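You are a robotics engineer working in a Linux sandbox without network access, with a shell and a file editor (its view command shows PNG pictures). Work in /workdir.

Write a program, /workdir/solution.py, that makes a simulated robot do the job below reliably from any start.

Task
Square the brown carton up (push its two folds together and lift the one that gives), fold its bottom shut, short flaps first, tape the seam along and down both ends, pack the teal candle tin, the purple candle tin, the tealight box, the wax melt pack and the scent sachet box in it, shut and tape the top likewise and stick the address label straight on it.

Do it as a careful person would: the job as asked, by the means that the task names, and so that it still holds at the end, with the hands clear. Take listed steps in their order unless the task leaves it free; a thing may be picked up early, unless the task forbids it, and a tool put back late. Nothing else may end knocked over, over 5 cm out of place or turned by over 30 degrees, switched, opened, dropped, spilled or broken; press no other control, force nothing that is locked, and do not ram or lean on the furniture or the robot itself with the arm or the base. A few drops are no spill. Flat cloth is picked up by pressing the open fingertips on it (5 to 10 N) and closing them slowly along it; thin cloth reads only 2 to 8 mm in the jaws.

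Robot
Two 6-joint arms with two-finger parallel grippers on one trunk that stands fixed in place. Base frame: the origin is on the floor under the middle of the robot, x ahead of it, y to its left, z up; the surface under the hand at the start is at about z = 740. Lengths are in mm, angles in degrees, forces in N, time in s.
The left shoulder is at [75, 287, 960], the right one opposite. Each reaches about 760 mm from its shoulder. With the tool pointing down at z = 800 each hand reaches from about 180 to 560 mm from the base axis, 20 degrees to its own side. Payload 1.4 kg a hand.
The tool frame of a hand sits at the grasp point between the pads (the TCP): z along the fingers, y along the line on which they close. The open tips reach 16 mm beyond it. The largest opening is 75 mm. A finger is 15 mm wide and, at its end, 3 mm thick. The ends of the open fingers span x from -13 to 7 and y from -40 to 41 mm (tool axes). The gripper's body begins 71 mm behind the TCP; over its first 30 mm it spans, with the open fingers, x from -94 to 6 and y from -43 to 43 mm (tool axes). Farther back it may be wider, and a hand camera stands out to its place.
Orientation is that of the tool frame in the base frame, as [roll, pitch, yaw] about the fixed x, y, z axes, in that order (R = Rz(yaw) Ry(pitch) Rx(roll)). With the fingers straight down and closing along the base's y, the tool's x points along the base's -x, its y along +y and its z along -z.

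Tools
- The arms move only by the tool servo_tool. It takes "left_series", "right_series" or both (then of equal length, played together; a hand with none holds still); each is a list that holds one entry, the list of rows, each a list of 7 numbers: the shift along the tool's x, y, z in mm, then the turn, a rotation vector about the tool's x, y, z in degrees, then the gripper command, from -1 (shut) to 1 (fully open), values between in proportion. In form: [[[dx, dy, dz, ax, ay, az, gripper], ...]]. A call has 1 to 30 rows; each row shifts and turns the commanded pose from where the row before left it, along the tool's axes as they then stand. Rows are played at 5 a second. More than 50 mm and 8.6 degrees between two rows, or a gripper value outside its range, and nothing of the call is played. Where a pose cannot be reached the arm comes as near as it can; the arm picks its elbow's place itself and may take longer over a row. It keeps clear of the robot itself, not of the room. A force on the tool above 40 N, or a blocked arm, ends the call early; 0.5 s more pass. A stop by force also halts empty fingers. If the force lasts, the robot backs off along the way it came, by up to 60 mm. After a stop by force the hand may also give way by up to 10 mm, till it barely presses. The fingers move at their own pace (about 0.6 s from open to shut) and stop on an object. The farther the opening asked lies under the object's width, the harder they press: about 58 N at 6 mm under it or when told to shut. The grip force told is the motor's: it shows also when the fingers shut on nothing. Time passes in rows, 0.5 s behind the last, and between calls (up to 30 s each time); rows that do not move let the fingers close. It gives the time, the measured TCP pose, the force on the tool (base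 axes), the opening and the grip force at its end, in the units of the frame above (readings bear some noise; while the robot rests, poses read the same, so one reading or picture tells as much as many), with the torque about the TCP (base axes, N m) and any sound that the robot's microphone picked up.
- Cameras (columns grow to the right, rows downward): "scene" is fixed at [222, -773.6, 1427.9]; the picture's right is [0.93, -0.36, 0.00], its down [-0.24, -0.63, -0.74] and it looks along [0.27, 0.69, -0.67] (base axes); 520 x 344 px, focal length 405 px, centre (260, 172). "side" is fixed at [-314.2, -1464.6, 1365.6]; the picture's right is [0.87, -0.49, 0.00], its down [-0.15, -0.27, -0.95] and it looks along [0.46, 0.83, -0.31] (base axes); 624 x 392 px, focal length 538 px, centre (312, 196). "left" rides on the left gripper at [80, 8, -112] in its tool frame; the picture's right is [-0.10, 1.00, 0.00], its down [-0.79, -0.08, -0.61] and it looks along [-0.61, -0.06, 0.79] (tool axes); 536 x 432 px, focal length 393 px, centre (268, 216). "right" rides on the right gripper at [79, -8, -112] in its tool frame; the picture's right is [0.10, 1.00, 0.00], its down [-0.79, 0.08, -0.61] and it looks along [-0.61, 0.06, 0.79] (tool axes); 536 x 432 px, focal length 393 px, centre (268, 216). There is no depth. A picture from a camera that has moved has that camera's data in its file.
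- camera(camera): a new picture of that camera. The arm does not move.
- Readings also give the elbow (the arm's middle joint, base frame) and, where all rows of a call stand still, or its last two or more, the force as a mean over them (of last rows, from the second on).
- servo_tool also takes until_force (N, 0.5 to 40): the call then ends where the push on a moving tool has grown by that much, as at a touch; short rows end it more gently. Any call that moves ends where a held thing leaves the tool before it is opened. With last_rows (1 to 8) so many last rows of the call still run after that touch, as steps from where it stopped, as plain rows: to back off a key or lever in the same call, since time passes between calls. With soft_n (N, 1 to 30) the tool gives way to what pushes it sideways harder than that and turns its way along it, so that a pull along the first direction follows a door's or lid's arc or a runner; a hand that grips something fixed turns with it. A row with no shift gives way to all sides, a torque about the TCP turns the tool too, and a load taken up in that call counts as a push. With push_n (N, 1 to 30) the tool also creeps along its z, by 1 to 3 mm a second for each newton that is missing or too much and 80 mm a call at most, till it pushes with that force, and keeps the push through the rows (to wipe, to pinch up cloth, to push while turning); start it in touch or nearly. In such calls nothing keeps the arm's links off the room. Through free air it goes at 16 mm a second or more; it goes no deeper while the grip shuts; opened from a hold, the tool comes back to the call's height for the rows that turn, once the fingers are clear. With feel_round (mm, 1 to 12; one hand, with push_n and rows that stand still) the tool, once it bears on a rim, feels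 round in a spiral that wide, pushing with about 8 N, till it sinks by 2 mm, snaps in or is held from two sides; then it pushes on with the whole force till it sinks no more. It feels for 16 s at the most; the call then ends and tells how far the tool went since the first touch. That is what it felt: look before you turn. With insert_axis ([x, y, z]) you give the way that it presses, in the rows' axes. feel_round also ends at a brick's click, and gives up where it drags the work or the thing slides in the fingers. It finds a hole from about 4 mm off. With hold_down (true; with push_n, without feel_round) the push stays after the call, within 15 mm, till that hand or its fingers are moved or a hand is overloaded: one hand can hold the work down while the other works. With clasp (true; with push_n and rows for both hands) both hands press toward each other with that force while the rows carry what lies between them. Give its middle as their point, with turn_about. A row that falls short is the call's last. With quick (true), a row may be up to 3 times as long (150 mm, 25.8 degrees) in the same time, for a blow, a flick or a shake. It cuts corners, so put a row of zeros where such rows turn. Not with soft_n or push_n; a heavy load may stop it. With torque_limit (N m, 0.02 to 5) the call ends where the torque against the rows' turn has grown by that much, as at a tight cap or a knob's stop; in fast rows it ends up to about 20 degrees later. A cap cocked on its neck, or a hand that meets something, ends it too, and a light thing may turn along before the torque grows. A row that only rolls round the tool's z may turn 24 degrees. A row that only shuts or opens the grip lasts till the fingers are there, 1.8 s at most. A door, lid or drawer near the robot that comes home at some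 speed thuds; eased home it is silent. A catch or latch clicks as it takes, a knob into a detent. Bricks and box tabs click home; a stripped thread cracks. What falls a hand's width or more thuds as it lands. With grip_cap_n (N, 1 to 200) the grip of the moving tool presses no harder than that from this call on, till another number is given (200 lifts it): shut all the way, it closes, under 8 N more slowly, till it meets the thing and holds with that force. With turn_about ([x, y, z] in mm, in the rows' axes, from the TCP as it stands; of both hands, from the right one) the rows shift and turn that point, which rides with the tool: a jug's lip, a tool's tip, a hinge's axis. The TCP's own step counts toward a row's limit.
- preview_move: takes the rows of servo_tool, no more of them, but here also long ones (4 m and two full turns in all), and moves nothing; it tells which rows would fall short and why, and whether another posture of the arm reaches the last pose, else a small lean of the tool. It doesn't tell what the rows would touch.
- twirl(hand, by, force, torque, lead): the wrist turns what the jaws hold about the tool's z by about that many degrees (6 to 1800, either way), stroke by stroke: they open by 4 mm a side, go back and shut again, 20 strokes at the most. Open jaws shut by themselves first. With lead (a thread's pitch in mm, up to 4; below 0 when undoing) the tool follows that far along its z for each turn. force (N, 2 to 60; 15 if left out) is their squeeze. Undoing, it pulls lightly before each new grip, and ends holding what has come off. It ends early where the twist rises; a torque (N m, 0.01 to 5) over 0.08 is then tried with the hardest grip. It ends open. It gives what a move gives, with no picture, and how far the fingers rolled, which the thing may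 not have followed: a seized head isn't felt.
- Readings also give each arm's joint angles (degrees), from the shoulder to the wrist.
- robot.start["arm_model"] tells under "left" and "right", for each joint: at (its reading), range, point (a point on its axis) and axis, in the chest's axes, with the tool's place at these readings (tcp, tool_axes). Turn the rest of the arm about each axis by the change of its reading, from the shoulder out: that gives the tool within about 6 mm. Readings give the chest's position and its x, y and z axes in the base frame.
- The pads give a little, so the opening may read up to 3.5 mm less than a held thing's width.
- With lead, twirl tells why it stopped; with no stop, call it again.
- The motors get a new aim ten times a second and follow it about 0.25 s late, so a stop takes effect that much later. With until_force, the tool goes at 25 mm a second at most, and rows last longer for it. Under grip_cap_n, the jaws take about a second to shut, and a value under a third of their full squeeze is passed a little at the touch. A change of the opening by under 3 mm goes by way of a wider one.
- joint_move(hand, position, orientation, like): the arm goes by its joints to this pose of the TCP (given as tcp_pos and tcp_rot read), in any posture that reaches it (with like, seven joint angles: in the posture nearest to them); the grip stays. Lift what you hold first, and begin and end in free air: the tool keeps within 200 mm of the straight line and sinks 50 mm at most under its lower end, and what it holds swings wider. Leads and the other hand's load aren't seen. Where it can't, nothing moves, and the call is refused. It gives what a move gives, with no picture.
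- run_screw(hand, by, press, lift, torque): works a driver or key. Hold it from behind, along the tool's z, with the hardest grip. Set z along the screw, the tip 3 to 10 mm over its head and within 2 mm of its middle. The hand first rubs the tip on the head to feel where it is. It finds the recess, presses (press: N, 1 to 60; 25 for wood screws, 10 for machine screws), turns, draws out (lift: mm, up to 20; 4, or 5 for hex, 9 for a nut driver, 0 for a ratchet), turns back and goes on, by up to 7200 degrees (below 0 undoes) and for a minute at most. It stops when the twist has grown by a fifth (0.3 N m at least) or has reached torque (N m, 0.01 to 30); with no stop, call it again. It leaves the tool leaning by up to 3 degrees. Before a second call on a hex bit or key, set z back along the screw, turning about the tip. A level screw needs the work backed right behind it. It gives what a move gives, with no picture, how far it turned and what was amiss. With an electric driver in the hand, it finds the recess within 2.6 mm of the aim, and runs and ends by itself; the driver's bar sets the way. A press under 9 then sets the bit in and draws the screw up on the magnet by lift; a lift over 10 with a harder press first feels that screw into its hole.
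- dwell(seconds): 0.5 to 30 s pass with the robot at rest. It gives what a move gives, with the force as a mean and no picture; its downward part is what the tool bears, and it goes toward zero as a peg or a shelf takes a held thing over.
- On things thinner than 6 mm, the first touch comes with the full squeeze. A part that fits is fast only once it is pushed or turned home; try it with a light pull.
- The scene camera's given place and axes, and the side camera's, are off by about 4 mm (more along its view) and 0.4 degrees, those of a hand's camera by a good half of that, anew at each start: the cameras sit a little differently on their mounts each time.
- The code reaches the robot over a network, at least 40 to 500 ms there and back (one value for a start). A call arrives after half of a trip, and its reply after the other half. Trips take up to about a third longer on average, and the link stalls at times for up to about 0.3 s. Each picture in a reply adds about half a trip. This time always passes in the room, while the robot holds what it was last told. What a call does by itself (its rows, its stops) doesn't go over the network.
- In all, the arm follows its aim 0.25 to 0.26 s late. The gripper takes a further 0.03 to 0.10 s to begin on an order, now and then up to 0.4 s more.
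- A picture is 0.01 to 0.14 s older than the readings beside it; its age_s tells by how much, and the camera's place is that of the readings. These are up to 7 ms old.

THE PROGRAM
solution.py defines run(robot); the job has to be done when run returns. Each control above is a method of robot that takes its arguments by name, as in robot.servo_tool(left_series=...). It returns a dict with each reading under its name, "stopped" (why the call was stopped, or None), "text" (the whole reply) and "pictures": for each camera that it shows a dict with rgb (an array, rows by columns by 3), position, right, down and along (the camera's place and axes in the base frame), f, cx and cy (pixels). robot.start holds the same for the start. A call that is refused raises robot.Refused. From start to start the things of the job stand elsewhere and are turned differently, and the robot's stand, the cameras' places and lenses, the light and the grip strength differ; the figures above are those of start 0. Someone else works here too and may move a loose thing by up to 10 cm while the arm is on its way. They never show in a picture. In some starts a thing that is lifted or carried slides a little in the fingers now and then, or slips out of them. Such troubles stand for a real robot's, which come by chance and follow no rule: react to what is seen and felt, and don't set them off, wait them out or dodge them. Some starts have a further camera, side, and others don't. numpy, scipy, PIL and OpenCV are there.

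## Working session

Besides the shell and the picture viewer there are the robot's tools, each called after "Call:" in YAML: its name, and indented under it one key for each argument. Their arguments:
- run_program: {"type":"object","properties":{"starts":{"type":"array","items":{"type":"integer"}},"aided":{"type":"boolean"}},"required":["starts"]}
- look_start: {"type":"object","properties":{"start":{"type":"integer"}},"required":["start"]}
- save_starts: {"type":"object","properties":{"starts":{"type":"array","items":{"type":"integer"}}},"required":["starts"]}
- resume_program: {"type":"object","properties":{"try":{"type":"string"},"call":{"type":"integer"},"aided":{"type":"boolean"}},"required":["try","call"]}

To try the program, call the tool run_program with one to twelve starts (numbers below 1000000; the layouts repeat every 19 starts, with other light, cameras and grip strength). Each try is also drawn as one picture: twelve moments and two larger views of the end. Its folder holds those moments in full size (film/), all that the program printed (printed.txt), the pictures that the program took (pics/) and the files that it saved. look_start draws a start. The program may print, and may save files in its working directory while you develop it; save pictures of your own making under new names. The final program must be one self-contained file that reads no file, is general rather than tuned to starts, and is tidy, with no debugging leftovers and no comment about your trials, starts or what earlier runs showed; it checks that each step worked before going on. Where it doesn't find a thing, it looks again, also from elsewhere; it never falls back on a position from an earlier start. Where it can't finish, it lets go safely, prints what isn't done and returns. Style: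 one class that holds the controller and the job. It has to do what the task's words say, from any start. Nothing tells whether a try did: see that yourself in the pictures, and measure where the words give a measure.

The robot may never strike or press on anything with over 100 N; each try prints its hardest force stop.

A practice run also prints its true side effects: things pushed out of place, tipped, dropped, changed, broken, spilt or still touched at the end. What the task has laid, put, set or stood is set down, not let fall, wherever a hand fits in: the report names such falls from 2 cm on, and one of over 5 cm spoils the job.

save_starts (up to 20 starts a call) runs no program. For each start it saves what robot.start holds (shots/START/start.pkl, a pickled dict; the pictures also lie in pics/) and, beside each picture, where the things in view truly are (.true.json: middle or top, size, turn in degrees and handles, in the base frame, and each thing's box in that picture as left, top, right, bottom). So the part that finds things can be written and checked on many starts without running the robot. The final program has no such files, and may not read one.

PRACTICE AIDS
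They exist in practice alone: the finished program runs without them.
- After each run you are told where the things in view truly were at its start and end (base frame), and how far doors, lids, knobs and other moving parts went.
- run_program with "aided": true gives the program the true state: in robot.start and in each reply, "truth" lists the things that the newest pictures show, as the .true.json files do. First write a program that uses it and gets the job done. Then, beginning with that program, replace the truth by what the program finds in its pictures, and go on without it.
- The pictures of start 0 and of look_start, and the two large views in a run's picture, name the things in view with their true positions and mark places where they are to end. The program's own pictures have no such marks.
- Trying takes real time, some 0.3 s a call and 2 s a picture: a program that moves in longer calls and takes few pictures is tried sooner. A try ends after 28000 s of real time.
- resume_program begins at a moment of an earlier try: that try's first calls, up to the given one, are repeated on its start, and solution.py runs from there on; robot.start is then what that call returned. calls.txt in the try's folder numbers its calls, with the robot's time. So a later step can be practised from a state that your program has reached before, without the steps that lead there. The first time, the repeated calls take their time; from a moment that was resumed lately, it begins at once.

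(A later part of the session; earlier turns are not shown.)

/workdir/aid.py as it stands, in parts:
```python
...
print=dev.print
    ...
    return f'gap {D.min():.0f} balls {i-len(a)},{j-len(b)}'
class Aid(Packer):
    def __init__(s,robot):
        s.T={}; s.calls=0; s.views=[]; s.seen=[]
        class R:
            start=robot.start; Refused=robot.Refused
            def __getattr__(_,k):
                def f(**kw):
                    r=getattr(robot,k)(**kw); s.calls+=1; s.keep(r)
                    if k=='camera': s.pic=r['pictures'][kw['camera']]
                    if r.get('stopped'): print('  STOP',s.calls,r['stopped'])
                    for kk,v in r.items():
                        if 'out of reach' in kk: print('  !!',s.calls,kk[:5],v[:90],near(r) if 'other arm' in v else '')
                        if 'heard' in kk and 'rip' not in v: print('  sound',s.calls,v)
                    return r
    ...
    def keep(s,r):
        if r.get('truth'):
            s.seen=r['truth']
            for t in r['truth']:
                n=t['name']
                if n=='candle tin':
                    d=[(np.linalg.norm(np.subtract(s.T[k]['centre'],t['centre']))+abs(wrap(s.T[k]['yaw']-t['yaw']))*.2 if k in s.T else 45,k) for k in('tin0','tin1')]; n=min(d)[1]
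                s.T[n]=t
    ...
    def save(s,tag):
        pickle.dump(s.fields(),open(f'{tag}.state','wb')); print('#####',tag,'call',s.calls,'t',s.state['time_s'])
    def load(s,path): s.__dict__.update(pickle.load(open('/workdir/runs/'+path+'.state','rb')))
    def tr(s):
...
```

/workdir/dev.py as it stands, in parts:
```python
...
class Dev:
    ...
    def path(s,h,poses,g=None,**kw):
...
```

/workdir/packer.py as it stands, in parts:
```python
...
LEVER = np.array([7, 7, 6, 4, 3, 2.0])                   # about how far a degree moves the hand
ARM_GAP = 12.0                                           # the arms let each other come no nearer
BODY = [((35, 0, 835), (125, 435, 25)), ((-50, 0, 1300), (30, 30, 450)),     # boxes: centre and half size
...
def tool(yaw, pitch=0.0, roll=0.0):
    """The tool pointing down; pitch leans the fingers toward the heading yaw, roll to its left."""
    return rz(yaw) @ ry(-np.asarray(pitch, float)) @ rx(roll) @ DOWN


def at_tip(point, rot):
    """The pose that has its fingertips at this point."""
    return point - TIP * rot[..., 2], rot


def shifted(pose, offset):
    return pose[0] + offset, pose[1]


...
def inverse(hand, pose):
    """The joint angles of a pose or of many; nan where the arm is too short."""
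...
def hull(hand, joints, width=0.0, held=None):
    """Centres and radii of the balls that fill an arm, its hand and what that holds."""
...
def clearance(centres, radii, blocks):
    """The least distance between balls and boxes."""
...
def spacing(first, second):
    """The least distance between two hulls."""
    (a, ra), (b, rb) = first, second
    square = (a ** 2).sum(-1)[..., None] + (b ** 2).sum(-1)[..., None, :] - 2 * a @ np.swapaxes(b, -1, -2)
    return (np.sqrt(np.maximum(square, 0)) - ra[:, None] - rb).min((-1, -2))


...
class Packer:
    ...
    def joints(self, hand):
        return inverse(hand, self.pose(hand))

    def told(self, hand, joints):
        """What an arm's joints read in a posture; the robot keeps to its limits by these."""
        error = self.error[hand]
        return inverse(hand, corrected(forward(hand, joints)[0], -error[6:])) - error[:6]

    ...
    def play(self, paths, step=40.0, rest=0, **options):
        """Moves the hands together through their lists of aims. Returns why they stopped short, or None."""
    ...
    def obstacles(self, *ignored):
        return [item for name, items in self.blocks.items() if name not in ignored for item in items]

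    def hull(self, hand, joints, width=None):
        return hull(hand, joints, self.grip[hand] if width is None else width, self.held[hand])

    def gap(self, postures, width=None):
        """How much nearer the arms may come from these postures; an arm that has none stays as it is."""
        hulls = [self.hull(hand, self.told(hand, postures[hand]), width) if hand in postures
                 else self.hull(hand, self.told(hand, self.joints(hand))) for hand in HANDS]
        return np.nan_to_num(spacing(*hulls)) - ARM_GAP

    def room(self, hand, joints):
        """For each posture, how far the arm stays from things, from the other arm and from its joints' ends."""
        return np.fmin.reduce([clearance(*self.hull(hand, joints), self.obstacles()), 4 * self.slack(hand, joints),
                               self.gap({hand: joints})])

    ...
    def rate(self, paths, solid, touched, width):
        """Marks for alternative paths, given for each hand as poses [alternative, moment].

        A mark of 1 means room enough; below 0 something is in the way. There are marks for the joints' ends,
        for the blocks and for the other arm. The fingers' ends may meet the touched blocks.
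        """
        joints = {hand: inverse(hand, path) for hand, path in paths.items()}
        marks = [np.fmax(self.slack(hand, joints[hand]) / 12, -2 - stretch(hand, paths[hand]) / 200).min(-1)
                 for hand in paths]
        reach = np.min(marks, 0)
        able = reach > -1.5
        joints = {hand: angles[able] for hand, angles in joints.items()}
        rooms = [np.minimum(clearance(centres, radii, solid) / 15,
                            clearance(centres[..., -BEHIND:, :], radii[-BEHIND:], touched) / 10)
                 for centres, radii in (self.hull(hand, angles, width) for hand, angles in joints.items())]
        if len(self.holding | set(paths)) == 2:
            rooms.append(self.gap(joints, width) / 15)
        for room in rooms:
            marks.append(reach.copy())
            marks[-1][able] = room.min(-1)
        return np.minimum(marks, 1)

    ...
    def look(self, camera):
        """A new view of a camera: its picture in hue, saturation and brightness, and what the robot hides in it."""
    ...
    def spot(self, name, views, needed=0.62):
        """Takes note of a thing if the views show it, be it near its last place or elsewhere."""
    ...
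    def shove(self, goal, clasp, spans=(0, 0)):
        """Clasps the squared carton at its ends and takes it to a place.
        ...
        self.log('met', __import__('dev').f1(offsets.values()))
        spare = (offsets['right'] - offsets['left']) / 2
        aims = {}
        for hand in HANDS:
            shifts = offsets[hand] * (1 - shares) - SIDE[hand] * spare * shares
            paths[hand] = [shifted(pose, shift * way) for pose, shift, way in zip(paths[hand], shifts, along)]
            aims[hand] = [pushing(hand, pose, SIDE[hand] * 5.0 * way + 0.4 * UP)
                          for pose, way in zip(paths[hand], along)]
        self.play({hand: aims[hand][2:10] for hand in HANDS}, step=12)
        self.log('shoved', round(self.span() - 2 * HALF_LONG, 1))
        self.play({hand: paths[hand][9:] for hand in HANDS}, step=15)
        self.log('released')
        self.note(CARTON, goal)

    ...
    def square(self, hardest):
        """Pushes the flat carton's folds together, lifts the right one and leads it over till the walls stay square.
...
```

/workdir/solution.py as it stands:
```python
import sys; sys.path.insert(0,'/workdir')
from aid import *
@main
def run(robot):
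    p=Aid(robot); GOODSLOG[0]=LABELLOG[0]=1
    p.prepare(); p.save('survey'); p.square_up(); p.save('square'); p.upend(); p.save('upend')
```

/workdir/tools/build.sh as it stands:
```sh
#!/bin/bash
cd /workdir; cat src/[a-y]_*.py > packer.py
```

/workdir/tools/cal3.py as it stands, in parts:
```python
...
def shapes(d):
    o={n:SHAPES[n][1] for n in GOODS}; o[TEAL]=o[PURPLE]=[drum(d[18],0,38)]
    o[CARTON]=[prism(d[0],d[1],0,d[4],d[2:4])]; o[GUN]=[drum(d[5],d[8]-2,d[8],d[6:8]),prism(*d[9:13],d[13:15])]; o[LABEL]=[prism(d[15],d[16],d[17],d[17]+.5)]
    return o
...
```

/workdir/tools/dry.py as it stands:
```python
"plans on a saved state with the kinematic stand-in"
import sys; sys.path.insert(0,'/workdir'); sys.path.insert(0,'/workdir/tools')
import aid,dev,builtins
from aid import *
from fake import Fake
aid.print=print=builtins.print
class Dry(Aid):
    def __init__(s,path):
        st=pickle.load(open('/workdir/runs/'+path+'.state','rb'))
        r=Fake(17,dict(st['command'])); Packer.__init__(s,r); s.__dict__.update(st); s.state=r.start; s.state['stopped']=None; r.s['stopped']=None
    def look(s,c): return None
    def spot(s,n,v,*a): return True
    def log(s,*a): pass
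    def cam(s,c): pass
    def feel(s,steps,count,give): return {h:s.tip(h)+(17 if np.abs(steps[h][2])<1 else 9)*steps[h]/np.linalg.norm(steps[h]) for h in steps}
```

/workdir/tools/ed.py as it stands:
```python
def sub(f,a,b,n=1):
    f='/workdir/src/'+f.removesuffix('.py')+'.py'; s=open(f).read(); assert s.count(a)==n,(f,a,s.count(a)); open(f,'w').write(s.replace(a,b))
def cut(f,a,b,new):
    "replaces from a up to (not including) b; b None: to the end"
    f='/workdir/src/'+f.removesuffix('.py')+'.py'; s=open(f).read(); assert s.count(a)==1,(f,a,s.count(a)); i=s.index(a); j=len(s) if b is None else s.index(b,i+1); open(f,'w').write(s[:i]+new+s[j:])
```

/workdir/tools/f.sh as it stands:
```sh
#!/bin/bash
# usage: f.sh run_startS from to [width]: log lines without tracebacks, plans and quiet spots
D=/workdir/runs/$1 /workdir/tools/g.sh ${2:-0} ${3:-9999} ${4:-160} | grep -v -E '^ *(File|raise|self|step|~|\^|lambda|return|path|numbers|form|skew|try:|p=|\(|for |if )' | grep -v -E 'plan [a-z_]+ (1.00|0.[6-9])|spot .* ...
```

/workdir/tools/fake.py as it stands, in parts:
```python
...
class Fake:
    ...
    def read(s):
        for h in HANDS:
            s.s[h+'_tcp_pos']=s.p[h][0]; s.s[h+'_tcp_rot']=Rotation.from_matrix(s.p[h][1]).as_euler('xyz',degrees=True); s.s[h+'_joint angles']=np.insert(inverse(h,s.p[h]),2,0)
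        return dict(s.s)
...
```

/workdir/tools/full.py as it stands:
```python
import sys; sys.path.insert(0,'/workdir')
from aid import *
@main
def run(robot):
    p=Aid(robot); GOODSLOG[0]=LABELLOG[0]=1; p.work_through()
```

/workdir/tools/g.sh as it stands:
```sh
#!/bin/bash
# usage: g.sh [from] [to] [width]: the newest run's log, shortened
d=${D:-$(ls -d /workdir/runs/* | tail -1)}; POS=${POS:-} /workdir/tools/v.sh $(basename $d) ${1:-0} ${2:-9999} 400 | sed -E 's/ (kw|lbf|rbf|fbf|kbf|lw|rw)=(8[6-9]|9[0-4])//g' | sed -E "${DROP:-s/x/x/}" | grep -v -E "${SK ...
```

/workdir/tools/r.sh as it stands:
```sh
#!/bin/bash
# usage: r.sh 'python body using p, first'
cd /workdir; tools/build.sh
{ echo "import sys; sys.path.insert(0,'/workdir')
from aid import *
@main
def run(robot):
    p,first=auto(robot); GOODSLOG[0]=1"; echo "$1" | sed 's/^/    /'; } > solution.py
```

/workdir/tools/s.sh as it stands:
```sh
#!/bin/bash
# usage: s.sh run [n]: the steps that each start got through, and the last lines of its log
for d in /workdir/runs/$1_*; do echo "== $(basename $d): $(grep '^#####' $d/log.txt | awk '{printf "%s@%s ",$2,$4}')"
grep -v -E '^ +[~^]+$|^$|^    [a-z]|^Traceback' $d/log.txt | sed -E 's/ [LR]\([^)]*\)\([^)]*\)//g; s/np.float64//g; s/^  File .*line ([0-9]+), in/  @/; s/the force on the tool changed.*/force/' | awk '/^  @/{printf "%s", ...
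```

Call:
run_program:
  starts: [2,3,7,9]
  aided: true

```text
start 2: the program ran to its end; ended at 715 s after 366 calls; force stops 0; side effects: none; picture: runs/099_start2/film.png
truly, at the start (base frame, mm): candle tin middle [361.0, 0.0, 759.0], turned -98.0 degrees; brown carton inside top [278.0, -225.0, 818.0], turned -90.0 degrees; candle tin middle [392.0, 83.0, 759.0], turned 67.0 degrees; tealight box middle [497.0, -110.0, 758.0], turned -101.0 degrees; wax melt pack middle [379.0, 208.0, 752.0], turned -154.0 degrees; scent sachet box middle [230.0, 93.0, 751.0], turned 160.0 degrees; address label middle [466.0, 10.0, 815.0], turned -90.0 degrees; brown carton back wall middle [323.0, -375.0, 751.0], turned to 178.0 degrees (shut 90.0, open 0.0); brown carton back top flap middle [412.0, -375.0, 751.0], turned to 0.0 degrees (shut 90.0, open 0.0); brown carton right wall middle [323.0, -405.0, 744.0], turned to 2.0 degrees (shut 90.0, open 0.0); brown carton left wall middle [323.0, -195.0, 748.0], turned to 2.0 degrees (shut 90.0, open 0.0); brown carton back bottom flap middle [234.0, -375.0, 751.0], turned to 0.0 degrees (shut 90.0, open 0.0); brown carton front top flap middle [412.0, -225.0, 742.0], turned to 0.0 degrees (shut 90.0, open 0.0); brown carton right top flap middle [408.0, -405.0, 744.0], turned to -0.0 degrees (shut 90.0, open 0.0); brown carton left top flap middle [408.0, -195.0, 748.0], turned to 0.0 degrees (shut 90.0, open 0.0); brown carton right bottom flap middle [238.0, -405.0, 744.0], turned to -0.0 degrees (shut 90.0, open 0.0)
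truly, at the end (base frame, mm): brown carton middle [257.0, -243.0, 742.0], turned -86.0 degrees; candle tin middle [231.0, 0.0, 759.0], turned 175.0 degrees; brown carton inside top [213.0, -246.0, 818.0], turned -86.0 degrees; candle tin middle [392.0, 83.0, 759.0], turned 67.0 degrees; tealight box middle [545.0, -396.0, 758.0], turned 166.0 degrees; wax melt pack middle [379.0, 208.0, 752.0], turned -154.0 degrees; scent sachet box middle [230.0, 93.0, 751.0], turned 160.0 degrees; address label middle [466.0, 10.0, 815.0], turned -90.0 degrees; brown carton left bottom flap middle [171.0, -219.0, 748.0], turned to 0.4 degrees (shut 90.0, open 0.0); brown carton front bottom flap middle [169.0, -249.0, 742.0], turned to -0.0 degrees (shut 90.0, open 0.0); brown carton left wall middle [255.0, -213.0, 748.0], turned to 2.0 degrees (shut 90.0, open 0.0); brown carton right wall middle [270.0, -423.0, 744.0], turned to 2.0 degrees (shut 90.0, open 0.0); brown carton right bottom flap middle [185.0, -428.0, 744.0], turned to 0.0 degrees (shut 90.0, open 0.0); brown carton back wall middle [268.0, -392.0, 751.0], turned to 178.0 degrees (shut 90.0, open 0.0); brown carton back bottom flap middle [179.0, -399.0, 751.0], turned to 0.3 degrees (shut 90.0, open 0.0); brown carton left top flap middle [340.0, -207.0, 748.0], turned to -0.0 degrees (shut 90.0, open 0.0)
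truly, parts that move: brown carton back wall turns from 90 (shut) to 0 (open) degrees: 178 at the start, 158.7 to 178 on the way, 178 at the end; brown carton back top flap turns from 90 (shut) to 0 (open) degrees: 0 at the start, 0 to 0.1 on the way, 0.1 at the end; brown carton right wall turns from 90 (shut) to 0 (open) degrees: 2 at the start, 2 to 21.3 on the way, 2 at the end; brown carton left wall turns from 90 (shut) to 0 (open) degrees: 2 at the start, 2 to 21.3 on the way, 2 at the end; brown carton back bottom flap turns from 90 (shut) to 0 (open) degrees: 0 at the start, -1 to 0.4 on the way, 0.3 at the end; brown carton front top flap turns from 90 (shut) to 0 (open) degrees: 0 at the start, 0 to 0.6 on the way, 0.4 at the end; brown carton right top flap turns from 90 (shut) to 0 (open) degrees: -0 at the start, -0 to 0.3 on the way, 0.3 at the end; brown carton left top flap turns from 90 (shut) to 0 (open) degrees: 0 at the start, -0.1 to 0 on the way, -0 at the end
EXC

start 3: the program ran to its end; ended at 269 s after 141 calls; force stops 0; side effects: none; picture: runs/099_start3/film.png
truly, at the start (base frame, mm): brown carton middle [335.0, -197.0, 742.0], turned -103.0 degrees; candle tin middle [203.0, 81.0, 759.0], turned -15.0 degrees; brown carton inside top [292.0, -186.0, 818.0], turned -103.0 degrees; candle tin middle [323.0, 153.0, 759.0], turned 108.0 degrees; tealight box middle [321.0, 30.0, 758.0], turned 119.0 degrees; wax melt pack middle [260.0, 268.0, 752.0], turned -99.0 degrees; scent sachet box middle [470.0, 159.0, 751.0], turned -96.0 degrees; address label middle [408.0, 43.0, 815.0], turned -88.0 degrees; brown carton left bottom flap middle [260.0, -148.0, 748.0], turned to 0.0 degrees (shut 90.0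, open 0.0); brown carton left wall middle [342.0, -167.0, 748.0], turned to 2.0 degrees (shut 90.0, open 0.0); brown carton front bottom flap middle [249.0, -176.0, 742.0], turned to 0.0 degrees (shut 90.0, open 0.0); brown carton left top flap middle [425.0, -187.0, 748.0], turned to 0.0 degrees (shut 90.0, open 0.0); brown carton front top flap middle [422.0, -217.0, 742.0], turned to 0.0 degrees (shut 90.0, open 0.0); brown carton back bottom flap middle [214.0, -322.0, 751.0], turned to 0.0 degrees (shut 90.0, open 0.0); brown carton back wall middle [301.0, -342.0, 751.0], turned to 178.0 degrees (shut 90.0, open 0.0); label feeder middle [441.0, 44.0, 777.0], turned -88.0 degrees
truly, at the end (base frame, mm): brown carton middle [376.0, -236.0, 742.0], turned -48.0 degrees; candle tin middle [203.0, 81.0, 759.0], turned -15.0 degrees; brown carton inside top [342.0, -266.0, 819.0], turned -48.0 degrees; candle tin middle [322.0, 159.0, 759.0], turned 105.0 degrees; tealight box middle [308.0, 90.0, 758.0], turned 93.0 degrees; wax melt pack middle [260.0, 268.0, 752.0], turned -99.0 degrees; address label middle [409.0, 95.0, 815.0], turned -114.0 degrees; brown carton right wall middle [456.0, -324.0, 817.0], turned to 80.3 degrees (shut 90.0, open 0.0); brown carton right bottom flap middle [392.0, -381.0, 817.0], turned to 1.4 degrees (shut 90.0, open 0.0); brown carton right top flap middle [519.0, -267.0, 817.0], turned to -0.0 degrees (shut 90.0, open 0.0); brown carton back wall middle [392.0, -255.0, 893.0], turned to 99.7 degrees (shut 90.0, open 0.0); brown carton back bottom flap middle [326.0, -314.0, 892.0], turned to 1.3 degrees (shut 90.0, open 0.0); brown carton back top flap middle [458.0, -195.0, 894.0], turned to 0.0 degrees (shut 90.0, open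 0.0); label feeder middle [439.0, 82.0, 777.0], turned -114.0 degrees; brown carton front bottom flap middle [310.0, -296.0, 742.0], turned to 1.1 degrees (shut 90.0, open 0.0); brown carton front top flap middle [441.0, -176.0, 742.0], turned to -0.2 degrees (shut 90.0, open 0.0)
truly, parts that move: brown carton left bottom flap turns from 90 (shut) to 0 (open) degrees: 0 at the start, -3.3 to 0 on the way, -0.9 at the end; brown carton left wall turns from 90 (shut) to 0 (open) degrees: 2 at the start, 2 to 135 on the way, 80.3 at the end; brown carton front bottom flap turns from 90 (shut) to 0 (open) degrees: 0 at the start, 0 to 4.8 on the way, 1.1 at the end; brown carton left top flap turns from 90 (shut) to 0 (open) degrees: 0 at the start, 0 to 8.8 on the way, 8.8 at the end; brown carton front top flap turns from 90 (shut) to 0 (open) degrees: 0 at the start, -0.2 to 0.1 on the way, -0.2 at the end; brown carton back bottom flap turns from 90 (shut) to 0 (open) degrees: 0 at the start, 0 to 6.9 on the way, 1.3 at the end; brown carton back wall turns from 90 (shut) to 0 (open) degrees: 178 at the start, 45 to 178 on the way, 99.7 at the end; brown carton right bottom flap turns from 90 (shut) to 0 (open) degrees: -0 at the start, -5.2 to 1.4 on the way, 1.4 at the end
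EXC

start 7: the program ran to its end; ended at 397 s after 222 calls; force stops 0; side effects: none; picture: runs/099_start7/film.png
truly, at the start (base frame, mm): brown carton middle [504.0, -257.0, 742.0], turned -72.0 degrees; candle tin middle [579.0, 43.0, 759.0], turned 100.0 degrees; brown carton inside top [461.0, -271.0, 818.0], turned -72.0 degrees; candle tin middle [469.0, 71.0, 759.0], turned -118.0 degrees; tealight box middle [492.0, -45.0, 758.0], turned -58.0 degrees; wax melt pack middle [751.0, 139.0, 752.0], turned -56.0 degrees; scent sachet box middle [617.0, 195.0, 751.0], turned -44.0 degrees; address label middle [691.0, -37.0, 815.0], turned -66.0 degrees; brown carton left bottom flap middle [413.0, -255.0, 748.0], turned to 0.0 degrees (shut 90.0, open 0.0); brown carton front bottom flap middle [419.0, -285.0, 742.0], turned to 0.0 degrees (shut 90.0, open 0.0); brown carton left wall middle [494.0, -228.0, 748.0], turned to 2.0 degrees (shut 90.0, open 0.0); brown carton back bottom flap middle [466.0, -427.0, 751.0], turned to 0.0 degrees (shut 90.0, open 0.0); brown carton left top flap middle [575.0, -202.0, 748.0], turned to 0.0 degrees (shut 90.0, open 0.0); brown carton right bottom flap middle [479.0, -455.0, 744.0], turned to -0.0 degrees (shut 90.0, open 0.0); brown carton back wall middle [551.0, -399.0, 751.0], turned to 178.0 degrees (shut 90.0, open 0.0); brown carton front top flap middle [588.0, -229.0, 742.0], turned to 0.0 degrees (shut 90.0, open 0.0)
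truly, at the end (base frame, mm): brown carton middle [374.0, -157.0, 866.0], turned -53.0 degrees; candle tin middle [579.0, 43.0, 759.0], turned 100.0 degrees; brown carton inside top [435.0, -111.0, 911.0], turned -53.0 degrees; candle tin middle [399.0, 152.0, 759.0], turned -113.0 degrees; tealight box middle [500.0, 180.0, 758.0], turned -5.0 degrees; wax melt pack middle [751.0, 139.0, 752.0], turned -56.0 degrees; scent sachet box middle [617.0, 195.0, 751.0], turned -44.0 degrees; address label middle [691.0, -37.0, 815.0], turned -66.0 degrees
truly, parts that move: brown carton left bottom flap turns from 90 (shut) to 0 (open) degrees: 0 at the start, 0 to 0 on the way, 0 at the end; brown carton front bottom flap turns from 90 (shut) to 0 (open) degrees: 0 at the start, 0 to 0.1 on the way, 0.1 at the end; brown carton left wall turns from 90 (shut) to 0 (open) degrees: 2 at the start, 2 to 135 on the way, 85.7 at the end; brown carton back bottom flap turns from 90 (shut) to 0 (open) degrees: 0 at the start, -13.2 to 0 on the way, -1.3 at the end; brown carton left top flap turns from 90 (shut) to 0 (open) degrees: 0 at the start, 0 to 2.4 on the way, 1.3 at the end; brown carton right bottom flap turns from 90 (shut) to 0 (open) degrees: -0 at the start, -0 to -0 on the way, -0 at the end; brown carton back wall turns from 90 (shut) to 0 (open) degrees: 178 at the start, 45 to 178 on the way, 94.3 at the end; brown carton front top flap turns from 90 (shut) to 0 (open) degrees: 0 at the start, 0 to 1.4 on the way, 1.4 at the end

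start 9: the program ran to its end; ended at 307 s after 175 calls; force stops 0; side effects: none; picture: runs/099_start9/film.png
truly, at the start (base frame, mm): brown carton middle [330.0, -148.0, 742.0], turned -85.0 degrees; candle tin middle [482.0, 55.0, 759.0], turned 5.0 degrees; brown carton inside top [286.0, -152.0, 818.0], turned -85.0 degrees; candle tin middle [619.0, -39.0, 759.0], turned 9.0 degrees; tealight box middle [387.0, 107.0, 758.0], turned 85.0 degrees; wax melt pack middle [412.0, 224.0, 752.0], turned 83.0 degrees; scent sachet box middle [397.0, 337.0, 751.0], turned -169.0 degrees; address label middle [586.0, 162.0, 815.0], turned -98.0 degrees; brown carton left bottom flap middle [243.0, -126.0, 748.0], turned to 0.0 degrees (shut 90.0, open 0.0); brown carton left wall middle [327.0, -118.0, 748.0], turned to 2.0 degrees (shut 90.0, open 0.0); brown carton front bottom flap middle [242.0, -156.0, 742.0], turned to 0.0 degrees (shut 90.0, open 0.0); brown carton left top flap middle [412.0, -110.0, 748.0], turned to 0.0 degrees (shut 90.0, open 0.0); brown carton front top flap middle [419.0, -139.0, 742.0], turned to 0.0 degrees (shut 90.0, open 0.0); label feeder middle [619.0, 157.0, 777.0], turned -98.0 degrees; brown carton back bottom flap middle [256.0, -306.0, 751.0], turned to 0.0 degrees (shut 90.0, open 0.0); brown carton back wall middle [344.0, -297.0, 751.0], turned to 178.0 degrees (shut 90.0, open 0.0)
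truly, at the end (base frame, mm): brown carton middle [329.0, -191.0, 866.0], turned -57.0 degrees; candle tin middle [332.0, 21.0, 759.0], turned 0.0 degrees; brown carton inside top [393.0, -149.0, 911.0], turned -57.0 degrees; candle tin middle [497.0, 140.0, 759.0], turned -12.0 degrees; tealight box middle [387.0, 107.0, 758.0], turned 85.0 degrees; wax melt pack middle [412.0, 224.0, 752.0], turned 83.0 degrees; scent sachet box middle [397.0, 337.0, 751.0], turned -169.0 degrees; address label middle [582.0, 176.0, 815.0], turned -106.0 degrees
truly, parts that move: brown carton left bottom flap turns from 90 (shut) to 0 (open) degrees: 0 at the start, 0 to 0 on the way, 0 at the end; brown carton left wall turns from 90 (shut) to 0 (open) degrees: 2 at the start, 2 to 135 on the way, 86.8 at the end; brown carton front bottom flap turns from 90 (shut) to 0 (open) degrees: 0 at the start, 0 to 0.1 on the way, 0.1 at the end; brown carton left top flap turns from 90 (shut) to 0 (open) degrees: 0 at the start, 0 to 0 on the way, 0 at the end; brown carton front top flap turns from 90 (shut) to 0 (open) degrees: 0 at the start, 0 to 0.1 on the way, 0.1 at the end; brown carton back bottom flap turns from 90 (shut) to 0 (open) degrees: 0 at the start, -13.5 to 0 on the way, -2.2 at the end; brown carton back wall turns from 90 (shut) to 0 (open) degrees: 178 at the start, 45 to 178 on the way, 93.2 at the end; brown carton right bottom flap turns from 90 (shut) to 0 (open) degrees: -0 at the start, -0 to -0 on the way, -0 at the end
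```

```bash
cd /workdir; tools/s.sh 099 5; grep -h -E "prised|opened" runs/099_*/log.txt | cut -c1-60
```

```text
== 099_start2: survey@32 square@220 
345 spot carton FAILED
349 spot carton FAILED
353 spot carton (207 -383 -86) moved (0 -1 0) 0.76 0.42 err (-53 -75 1)
353 plan shove 1.00 [35. 27. -5. 35.  8. 31.] 0.4s
  @ run  @ run  @ upend  @ bringpacker.Failed: the carton could not be brought to its place
== 099_start3: survey@34 square@125 
  !! 139 right row 1 (row 1: the arm would meet the robot's body; short by 4.0 mm and 2.0 degrees) 
139 shoved 1.0 C(293 -252 742)y-90t0 lw=85 rw=85
140 released C(376 -236 742)y-48t0 kw=100 ltf=9 lw=80 rw=80
  !! 141 left  row 10 (row 10: the arm can't take that pose from this posture; short by 7.0 mm and 1.0 de 
  @ bring  @ locate  @ park  @ travel  @ routepacker.Failed: the left hand finds no free way
== 099_start7: survey@34 square@205 upend@222 
210 pinched 2.7 C(442 -144 743)y-87t2 kbf=-13 kw=93 lw=87
214 up C(377 -160 886)y-54t89 kw=94 lw=86
215 down C(374 -160 872)y-54t90 kw=94 lw=86
222 inspect (153, 177, 0) [ 431.6 -117.4  -52.7    4.7] [0.9 0.9 0.9 0.9 0.2 0.3] C(374 -157 866)y-53t90
##### upend call 222 t 397.0
== 099_start9: survey@33 square@157 upend@175 
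162 pinched 2.4 C(441 -169 744)y-96t2 kbf=-14 kw=91 lw=89 rw=89
166 up C(331 -194 876)y-56t90 kw=91 lw=89 rw=89
167 down C(331 -194 869)y-56t90 kw=93 lw=87 rw=87
175 inspect (153, 177, 0) [ 394.9 -152.3  -55.8    3. ] [1.  1.  1.  1.  0.4 0.3] C(329 -191 866)y-57t90
##### upend call 175 t 307.3
```

```bash
cd /workdir; sed -i "s#='src/#='#g" /tmp/e1.py; python3 /tmp/e1.py && tools/build.sh && python3 -c "import packer" && cat tools/w.sh tools/whole.py tools/fake.py; nproc; uptime
```

```text
#!/bin/bash
cd /workdir; tools/build.sh; export OMP_NUM_THREADS=1; A=(); B=(); k=0; for s in "$@"; do if ((k++%2)); then B+=($s); else A+=($s); fi; done
python tools/whole.py ${A[@]} > view/w1.txt 2>&1 & python tools/whole.py ${B[@]} > view/w2.txt 2>&1; wait
cat view/w1.txt view/w2.txt | grep -v -E '^ *$|^ +[~^]+$' | sed 's/fake: out of range/OOR/' | uniq -w 8 | cut -c1-220
"the whole job on the kinematic stand-in; prints the low marks"
import sys,glob; sys.path.insert(0,'/workdir/tools')
from dry import *
class W(Dry):
        super().__init__(path); s.seen=[]; s.low=[]; s.w={}; s.gun_home=None; s.left_edge=max(s.left_edge,s.places[CARTON][1]+670); s.__dict__.pop('zone')
    def survey(s): pass
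    def save(s,n): s.low.append('|'+n)
    def plan(s,make,ranges,solid,touched=(),width=None):
        x,m=Packer.plan(s,make,ranges,solid,touched,width); who=make.__qualname__.split('.')[1]
        if m<0.55 and hasattr(s,'zone') and who not in('peek','carrying','stage') or s.inap and who=='carrying' and m<0.55:
            s.low.append(f'{who}:{m:.2f}')
            if m<LOUD:
                paths=spelled(make,x)
                for h in paths: s.low.append('\n     '+why(s,h,paths[h],solid,touched,width,paths.get(OTHER[h]))+'\n')
        return x,m
    inap=False
    def approach(s,name,*a,**k):
        s.inap=True; s.name=name
        try: return super().approach(name,*a,**k)
        finally: s.inap=False
    def width(s,h): return s.grip[h] if s.grip[h] else (s.size(s.name)[1] if s.name in GOODS else 22 if s.name==GUN else 2.5)
    name=None; grip={"left":75,"right":75}
    def inspect(s,*forms):
        for h in HANDS: s.park(h)
        s.reshape(forms[0]); return forms[0],0
    def find_seam(s): pass
    def taped(s):
        s.peek('right', s.on_carton(50, 0, 0), 380, (60, 20, 0)); s.peek('left', s.on_carton(-HALF_LONG, 0, -30), 300, (0, 45, 0)); return True
    def packed(s,n): return True
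    def aim_label(s,place,grip):
        down=s.pinching(place, s.top + 9, *grip); s.settle_over('left', down, 65); s.holding.add('left'); s.peek('right', within(place, 0, 0, s.top + 50), 300, (10, 20, 0)); return down
    def find_label(s,place): s.peek('right', within(place, 0, 0, s.top), 330); return place
    def align_roller(s):
        s.roller=(ROLLER-GUN_GRIP)@tool(*s.mount[1:]); s.travel('right',s.taping(150,25,0))
    def tape_up(s): s.move('right',s.taping(145,-68,0)); s.move('right',s.taping(120,14,0)); s.move('right',s.taping(45,14,12)); return 14
    def tape_down(s,level):
        for r in TAPING: s.move('right',s.taping(*r))
        s.move('right',s.taping(-150,-65,45))
    def span(s): s.k=getattr(s,'k',0)+1; return -20*s.k if s.sq else 0
    sq=False
    def square(s,h): s.sq=True; r=super().square(h); s.sq=False; return r
LOUD=0.2
if __name__=='__main__':
  for n in sys.argv[1:]:
    d=sorted(glob.glob(f'/workdir/runs/*_start{n}/survey.state'))[-1]; p=W(d.split('runs/')[1][:-6]); t=time.time()
    try: p.work_through()
    except Exception: p.low.append(traceback.format_exc(limit=-3)[-400:])
    print(n,'flat',p.flat.round(),'work',p.work.round(),'final',p.final.round(),f'{time.time()-t:.0f}s\n  ',' '.join(p.low).replace('|survey ','').replace('|teal |purple |tealight |wax |scent','|goods'))
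"a kinematic stand-in for the robot, to check plans without the simulator"
import sys,pickle; sys.path.insert(0,'/workdir')
from packer import *
class Fake:
    class Refused(Exception): pass
    def __init__(s,start=9,poses=None):
        s.start=pickle.load(open(f'/workdir/shots/{start}/start.pkl','rb')); s.s=dict(s.start); s.rows=0
        s.p={h:(vec(*s.s[h+'_tcp_pos']),Rotation.from_euler('xyz',s.s[h+'_tcp_rot'],degrees=True).as_matrix()) for h in HANDS}
        if poses: s.p=poses; s.start=s.read()
    def read(s):
        for h in HANDS:
            s.s[h+'_tcp_pos']=s.p[h][0]; s.s[h+'_tcp_rot']=Rotation.from_matrix(s.p[h][1]).as_euler('xyz',degrees=True); s.s[h+'_joint angles']=np.insert(inverse(h,s.p[h]),2,0)
        return dict(s.s)
    def servo_tool(s,**kw):
        for h in HANDS:
            for r in kw.get(h+'_series',[[]])[0]:
                assert np.linalg.norm(r[:3])<=50 and np.linalg.norm(r[3:6])<=8.6
                p,R=s.p[h]; s.p[h]=(p+R@r[:3],R@Rotation.from_rotvec(r[3:6],degrees=True).as_matrix()); s.s[h+'_grip_width']=(r[6]+1)*37.5; s.rows+=1
                if slack(inverse(h,s.p[h]))<0: print('fake: out of range',h,inverse(h,s.p[h]).round())
        return s.read()
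    def camera(s,camera): return {}
    def dwell(s,**k): return s.read()
2
 18:31:46 up  6:22,  0 users,  load average: 0.01, 0.04, 0.05
```

```bash
cd /workdir; python3 - <<'EOF'
s=open('aid.py').read()
s=s.replace("r=getattr(robot,k)(**kw); s.calls+=1; s.keep(r)","t=time.time(); r=getattr(robot,k)(**kw); s.calls+=1; s.keep(r); kk=k[:3]+('F' if 'until_force' in kw else ''); w=WALL_T.setdefault(kk,[0,0,0]); w[0]+=1; w[1]+=time.time()-t; w[2]+=max([len(v[0]) for n,v in kw.items() if 'series' in n]+[5*kw.get('seconds',0)])")
s=s.replace("class Aid(Packer):","WALL_T={}; CPU0=[0]\nclass Aid(Packer):")
s=s.replace("print('#####',tag,'call',s.calls,'t',s.state['time_s'])","print('#####',tag,'call',s.calls,'t',s.state['time_s'],'wall',*[f'{k}:{v[0]}/{v[2]:.0f}/{v[1]:.0f}s' for k,v in WALL_T.items()],f'cpu {time.process_time()-CPU0[0]:.0f}s'); WALL_T.clear(); CPU0[0]=time.process_time()")
s=s.replace("def load(s,path): s.__dict__.update(","def load(s,path): s.__dict__.update(")
open('aid.py','w').write(s)
EOF
sed -i 's/def square(s,h): s.sq=True; r=super().square(h); s.sq=False; return r/def prise(s,*a): return True\n    def fold(s,*a): super().fold(*a); return True\n    def contrasts(s,ends=False): return [np.zeros(3)]/' tools/whole.py
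sed -i 's/s.reshape(forms\[0\]); return forms\[0\],0/f=SEALED if forms[0]==LYING and s.top==153 else forms[0]; s.reshape(f); return f,0/; s/s.gun_home=None;/s.gun_home=None; s.seat=5.3;/' tools/whole.py
time tools/w.sh 7 3; tools/r.sh 'p.square(); p.save("square")'
```

```text
7 flat [ 435. -215.  -88.] work [ 434. -126.  -54.] final [ 435. -200.  -64.] 21s
   |square |upend folding:0.39 |shut handling:0.48 handling:0.48 |tape |upright |goods |shut2 |tape2 |label handling:0.55 handling:0.55 |gun
3 flat [ 285. -320.  -94.] work [ 390. -200.  -60.] final [ 425. -235.  -67.] 29s
   opening:0.55 |square |upend folding:0.42 |shut |tape |upright |goods |shut2 |tape2 |label |gun
real	0m29.087s
user	0m48.626s
sys	0m1.065s
```

Call:
resume_program:
  try: "092_start2"
  call: 113
  aided: true

```text
start 2: the program ran to its end; ended at 267 s after 48 calls; force stops 0; side effects: none; picture: runs/100_start2/film.png
truly, at the start (base frame, mm): candle tin middle [361.0, 0.0, 759.0], turned -98.0 degrees; brown carton inside top [278.0, -225.0, 818.0], turned -90.0 degrees; candle tin middle [392.0, 83.0, 759.0], turned 67.0 degrees; tealight box middle [497.0, -110.0, 758.0], turned -101.0 degrees; wax melt pack middle [379.0, 208.0, 752.0], turned -154.0 degrees; scent sachet box middle [230.0, 93.0, 751.0], turned 160.0 degrees; address label middle [466.0, 10.0, 815.0], turned -90.0 degrees; brown carton back wall middle [323.0, -375.0, 751.0], turned to 178.0 degrees (shut 90.0, open 0.0); brown carton back top flap middle [412.0, -375.0, 751.0], turned to 0.0 degrees (shut 90.0, open 0.0); brown carton right wall middle [323.0, -405.0, 744.0], turned to 2.0 degrees (shut 90.0, open 0.0); brown carton left wall middle [323.0, -195.0, 748.0], turned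 to 2.0 degrees (shut 90.0, open 0.0); brown carton back bottom flap middle [234.0, -375.0, 751.0], turned to 0.0 degrees (shut 90.0, open 0.0); brown carton front top flap middle [412.0, -225.0, 742.0], turned to 0.0 degrees (shut 90.0, open 0.0); brown carton right top flap middle [408.0, -405.0, 744.0], turned to -0.0 degrees (shut 90.0, open 0.0); brown carton left top flap middle [408.0, -195.0, 748.0], turned to 0.0 degrees (shut 90.0, open 0.0); brown carton right bottom flap middle [238.0, -405.0, 744.0], turned to -0.0 degrees (shut 90.0, open 0.0)
truly, at the end (base frame, mm): brown carton middle [353.0, -205.0, 742.0], turned -87.0 degrees; candle tin middle [320.0, 92.0, 759.0], turned -131.0 degrees; brown carton inside top [309.0, -207.0, 818.0], turned -87.0 degrees; candle tin middle [392.0, 83.0, 759.0], turned 67.0 degrees; tealight box middle [269.0, -26.0, 758.0], turned -104.0 degrees; wax melt pack middle [379.0, 208.0, 752.0], turned -154.0 degrees; scent sachet box middle [230.0, 93.0, 751.0], turned 160.0 degrees; address label middle [466.0, 10.0, 815.0], turned -90.0 degrees; brown carton right wall middle [359.0, -314.0, 819.0], turned to 87.8 degrees (shut 90.0, open 0.0); brown carton right top flap middle [444.0, -310.0, 818.0], turned to 0.0 degrees (shut 90.0, open 0.0); brown carton left wall middle [348.0, -101.0, 819.0], turned to 87.8 degrees (shut 90.0, open 0.0); brown carton back wall middle [353.0, -210.0, 895.0], turned to 92.2 degrees (shut 90.0, open 0.0); brown carton right bottom flap middle [274.0, -319.0, 818.0], turned to -0.5 degrees (shut 90.0, open 0.0); brown carton left bottom flap middle [263.0, -106.0, 819.0], turned to 0.2 degrees (shut 90.0, open 0.0); brown carton back top flap middle [442.0, -206.0, 896.0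], turned to -1.3 degrees (shut 90.0, open 0.0); brown carton left top flap middle [432.0, -97.0, 819.0], turned to 1.3 degrees (shut 90.0, open 0.0)
truly, parts that move: brown carton back wall turns from 90 (shut) to 0 (open) degrees: 178 at the start, 45 to 178 on the way, 92.2 at the end; brown carton back top flap turns from 90 (shut) to 0 (open) degrees: 0 at the start, -6.9 to 0 on the way, -1.3 at the end; brown carton right wall turns from 90 (shut) to 0 (open) degrees: 2 at the start, 2 to 135 on the way, 87.8 at the end; brown carton left wall turns from 90 (shut) to 0 (open) degrees: 2 at the start, 2 to 135 on the way, 87.8 at the end; brown carton back bottom flap turns from 90 (shut) to 0 (open) degrees: 0 at the start, 0 to 0 on the way, 0 at the end; brown carton front top flap turns from 90 (shut) to 0 (open) degrees: 0 at the start, 0 to 0.1 on the way, 0.1 at the end; brown carton right top flap turns from 90 (shut) to 0 (open) degrees: -0 at the start, -0 to -0 on the way, 0 at the end; brown carton left top flap turns from 90 (shut) to 0 (open) degrees: 0 at the start, 0 to 11.6 on the way, 1.3 at the end
```

```bash
cd /workdir; cut -c1-170 runs/100_start2/log.txt; POS='s/x/x/' tools/f.sh 099_start3 124 145 170 | head -20
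```

```text
from 092_start2/square@113
114 plan opening 0.76 [ 1. 22. -1.  5.] 2.5s
117 spot carton (365 -277 -86) moved (-4 3 1) 1.00 0.33 err ?
124 levels (2.5 -3.3) L(351 -82 742)(-0 2 2) R(379 -473 737)(3 -2 6) kw=178
149 prised -6 -33 L(343 -80 743)(-4 11 7) R(382 -399 848)(5 -8 4) kw=136 lw=44 rw=44
149 opened True 5.3 L(343 -80 743)(-4 11 7) R(382 -399 848)(5 -8 4) kw=136 lw=44 rw=44
158 over L(344 36 831)(1 -0 -1) R(354 -209 845)(1 -6 15) ktf=-6 kw=45 ltf=11 lw=135 rw=135
161 squared L(344 36 831)(0 -0 -0) R(372 -364 920)(0 -0 -2) kw=92 lw=88 rw=88
##### square call 161 t 267.0 wall ser:45/145/106s cam:1/0/1s dwe:1/10/6s cpu 3s
125 squared L(320 -7 829)(0 0 0) R(281 -392 921)(-0 2 -1) C(293 -250 742)y-91t0
##### square call 125 t 231.1
128 spot carton (291 -254 -91) moved (-3 -9 5) 1.00 1.00 err (-2 2 0)
128 plan shove 0.56 [ 32. -13. 7. 33. 25. 31.] 1.3s
138 met (1.0 1.8) L(297 -146 752)(-0 2 2) R(292 -361 755)(-1 -4 -2) C(293 -252 742)y-90t0 lw=85 rw=85
 !! 139 right row 1 (row 1: the arm would meet the robot's body; short by 4.0 mm and 2.0 degrees) 
139 shoved 1.0 L(297 -146 752)(2 -0 -1) R(292 -361 755)(1 -4 -1) C(293 -252 742)y-90t0 lw=85 rw=85
140 released L(301 -97 807)(1 -1 -2) R(463 -328 815)(0 -0 -1) C(376 -236 742)y-48t0 kw=100 ltf=9 lw=80 rw=80
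 !! 141 left row 10 (row 10: the arm can't take that pose from this posture; short by 7.0 mm and 1.0 de 
packer.Failed: the left hand finds no free way
```

```bash
cd /workdir; grep -h "robot's body" runs/*/log.txt | cut -c1-120 | sort | uniq | head; ls runs/099_start3/; cat > /tmp/t.py <<'EOF'
import sys; sys.path.insert(0,'/workdir/tools')
from dry import *
st=pickle.load(open('/workdir/runs/099_start3/shove@127.state','rb')) if 0 else None
import glob
f=glob.glob('/workdir/runs/099_start3/shove@*.state')[0]; p=Dry(f.split('runs/')[1][:-6])
for tip in [vec(292,-361,755)]:
    pose=at_tip(tip,rz(-1)@rx(33)@tool(25,31))
    for nm,q in (('true',inverse('right',pose)),('told',p.told('right',inverse('right',pose)))):
        c,r=hull('right',q,0)
        D=np.array([[clearance(c[k:k+1],r[k:k+1],[b]) for k in range(len(r))] for b in p.blocks['robot']]); i=np.unravel_index(D.argmin(),D.shape)
        print(nm,q.round(),D.min(),i,i[1]-len(r),c[i[1]])
EOF
python3 /tmp/t.py; grep -n "139\|140" runs/099_start3/calls.txt | cut -c1-300 | head
```

```text
  !! 12 right row 6 (row 6: the arm would meet the robot's body; short by 3.0 mm and 2.0 degrees)
  !! 139 right row 1 (row 1: the arm would meet the robot's body; short by 4.0 mm and 2.0 degrees) 
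  !! 31 left  row 7 (row 7: the arm would meet the robot's body; short by 10.0 mm and 3.0 degrees)
  !! 32 left  row 1 (row 1: the arm would meet the robot's body; short by 31.0 mm and 8.0 degrees)
  !! 32 left  row 7 (row 7: the arm would meet the robot's body; short by 12.0 mm and 3.0 degrees)
  !! 33 left  row 1 (row 1: the arm would meet the robot's body; short by 31.0 mm and 8.0 degrees)
  !! 34 left  row 1 (row 1: the arm would meet the robot's body; short by 32.0 mm and 8.0 degrees)
  !! 394 right row 1 (row 1: the arm would meet the robot's body; short by 27.0 mm and 1.0 degrees) 
  !! 692 right row 1 (row 1: the arm would meet the robot's body; short by 6.0 mm and 0.0 degrees) 
calls.txt
carry@34.state
drag@52.state
film
film.png
log.txt
pics
printed.txt
shove@128.state
solution.py
square.state
square@78.state
survey.state
v036_left.jpg
v050_left.jpg
v052_scene.jpg
v056_scene.jpg
v078_scene.jpg
v082_scene.jpg
v128_scene.jpg
v132_scene.jpg
true [-45.  30. 137.  24.  38. -65.] 15.27642822265625 (np.int64(0), np.int64(40)) -10 [ 155.5 -449.1  778.8]
told [-45.  30. 136.  26.  37. -63.] 9.87455940246582 (np.int64(0), np.int64(40)) -10 [ 156.1 -446.9  783.7]
62:62 139.2 s servo_tool
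63:63 140.3 s servo_tool
139:139 261.8 s servo_tool
140:140 266.3 s servo_tool
```

```bash
cd /workdir; cat > /tmp/e2.py <<'EOF'
import sys; sys.path.insert(0,'/workdir/tools')
from ed import *
B='b_motion'; E='e_square'; F='f_carton'; H='h_job'; A='a_head'; S='a_sight'; D='d_goods'; C='c_survey'
cut(B,'    def gap(self','    def room(','''    def gap(self, postures, width=None, both=True):
        """How much nearer the arms may come to the body, and to each other, from these postures.

        An arm that has none stays as it is.
        """
        hulls = {hand: self.hull(hand, self.told(hand, postures[hand]), width) for hand in postures}
        gaps = [clearance(*balls, self.blocks['robot']) for balls in hulls.values()]
        if both:
            gaps.append(spacing(*[hulls.get(hand) or self.hull(hand, self.told(hand, self.joints(hand))) for hand in HANDS]))
        return np.nan_to_num(np.min(gaps, 0)) - ARM_GAP

''')
sub(B,'''        if len(self.holding | set(paths)) == 2:
            rooms.append(self.gap(joints, width) / 15)
''','''        rooms.append(self.gap(joints, width, len(self.holding | set(paths)) == 2) / 15)
''')
sub(B,"for name, items in self.blocks.items() if name not in ignored for","for name, items in self.blocks.items() if name not in (*ignored, 'robot') for")
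sub(E,'''        self.play({hand: aims[hand][2:10] for hand in HANDS}, step=12)
''','''        if self.play({hand: aims[hand][2:10] for hand in HANDS}, step=12):
            self.play({hand: [shifted(self.pose(hand), -SIDE[hand] * 35 * along[0] + height * UP) for height in (0, 60)]
                       for hand in HANDS}, step=15)
            return
''')
sub(H,'''            if self.square():
                return
''','''            if self.square():
                if self.spot(CARTON, [self.look('scene')]):
                    return
                self.shapes[CARTON] = SHAPES[CARTON]
''')
EOF
python3 /tmp/e2.py && grep -n "obstacles(" src/*.py | grep -E "free_spot|spots|passed" | cut -c1-150; time tools/w.sh 3 2 15 11
```

```text
src/d_goods.py:10:        room = clearance(spots[:, None], radius, self.obstacles(name, 'table'))
src/e_square.py:7:        room = clearance(spots, 0, self.obstacles('table', name, *GOODS))
src/e_square.py:182:        room = clearance(passed, self.radius(name), self.obstacles('table', name))
3 flat [ 315. -320.  -94.] work [ 390. -200.  -60.] final [ 425. -235.  -67.] 28s
   opening:-0.23 
     left slack 34@11 q[ 46.  54. 120. -54.  65.  54.]; solid -3 label ball -26 moment 11; touched 9 table ball -17 moment 11; gap 48@15
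     right slack 24@18 q[  6.  -5. 136.  31. 125.  -5.]; solid 15 tape gun ball -29 moment 1; touched 27 table ball -41 moment 1; gap 48@15
 |square shove:0.54 stand_up:0.33 |upend folding:0.34 |shut |tape |upright |goods |shut2 hold_aside:0.08 
     left slack 15@0 q[38. 60. 56. 25. 49.  3.]; solid 37 label ball -10 moment 0; touched 22 carton ball -42 moment 0; gap 18@9
     right slack 7@12 q[ 56.  -2. 153. -44. 130. -20.]; solid 10 table ball -63 moment 12; touched 72 carton ball -10 moment 12; gap 18@9
 |tape2 |label |gun
15 flat [ 375. -296.  -98.] work [ 390. -200.  -59.] final [ 425. -228.  -62.] 23s
   |square |upend folding:0.41 |shut |tape |upright |goods |shut2 hold_aside:-0.04 
     left slack 14@0 q[40. 59. 55. 25. 61. 12.]; solid 73 label ball -17 moment 0; touched 25 carton ball -42 moment 0; gap 4@8
     right slack 3@12 q[ 57.  -5. 157. -45. 126. -21.]; solid 10 table ball -63 moment 12; touched 72 carton ball -10 moment 12; gap 4@8
 |tape2 |label |gun
2 flat [ 285. -272.  -98.] work [ 405. -230.  -61.] final [ 428. -220.  -66.] 28s
   |square shove:0.01 
     left slack 29@8 q[ 52.  43. 108.  -6.  92.  89.]; solid 21 label ball -30 moment 1; touched 16 0 ball -41 moment 2; gap 183@8
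     right slack -1@11 q[-16.  70.  35.  89.  67. -19.]; solid 5 tealight box ball -43 moment 10; touched 0 0 ball -10 moment 3; gap 183@8
 stand_up:0.31 |upend folding:0.33 |shut |tape |upright |goods |shut2 hold_aside:0.22 |tape2 |label |gun
11 flat [ 315. -224.  -94.] work [ 400. -160.  -56.] final [ 435. -200.  -64.] 26s
   |square shove:0.51 |upend folding:0.44 |shut |tape |upright |goods |shut2 hold_aside:-0.05 
     left slack 14@0 q[37. 60. 55. 26. 55.  5.]; solid 102 label ball -10 moment 0; touched 24 carton ball -42 moment 0; gap 9@11
     right slack 12@12 q[ 59.   3. 148. -44. 129. -20.]; solid 10 table ball -63 moment 12; touched 72 carton ball -10 moment 12; gap 9@11
 |tape2 |label |gun
real	0m54.381s
user	1m41.934s
sys	0m1.467s
```

```bash
cd /workdir; cat > /tmp/e2.py <<'EOF'
import sys; sys.path.insert(0,'/workdir/tools')
from ed import *
B='b_motion'; E='e_square'; F='f_carton'; H='h_job'; A='a_head'; S='a_sight'; D='d_goods'; C='c_survey'
cut(B,'    def gap(self','    def room(','''    def gaps(self, postures, width=None):
        """How much nearer the arms may come to the body, and to each other. An arm with no posture stays as it is."""
        hulls = {hand: self.hull(hand, self.told(hand, postures[hand]), width) for hand in postures}
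        body = np.min([clearance(*balls, self.blocks['robot']) for balls in hulls.values()], 0)
        arms = spacing(*[hulls.get(hand) or self.hull(hand, self.told(hand, self.joints(hand))) for hand in HANDS])
        return np.nan_to_num(body) - BODY_GAP, np.nan_to_num(arms) - ARM_GAP

''')
sub(B,'''        rooms.append(self.gap(joints, width, len(self.holding | set(paths)) == 2) / 15)
''','''        rooms += [gap / 15 for gap in self.gaps(joints, width)[:len(self.holding | set(paths))]]
''')
sub(B,"self.gap({hand: joints})])","*self.gaps({hand: joints})])")
sub(A,"ARM_GAP = 12.0                                           # the arms let each other come no nearer","ARM_GAP, BODY_GAP = 12.0, 4.0                            # the arms come no nearer to each other and to the body")
EOF
python3 /tmp/e2.py; time tools/w.sh 3 2; cp tools/full.py solution.py
```

```text
3 flat [ 285. -320.  -94.] work [ 390. -200.  -60.] final [ 425. -235.  -67.] 35s
   opening:0.43 |square shove:0.54 |upend folding:0.45 |shut |tape |upright |goods |shut2 |tape2 |label |gun
2 flat [ 285. -272.  -98.] work [ 405. -230.  -61.] final [ 428. -220.  -66.] 34s
   |square shove:0.22 |upend folding:0.28 |shut |tape |upright |goods |shut2 |tape2 |label |gun
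real	0m35.581s
user	1m7.519s
sys	0m1.006s
```

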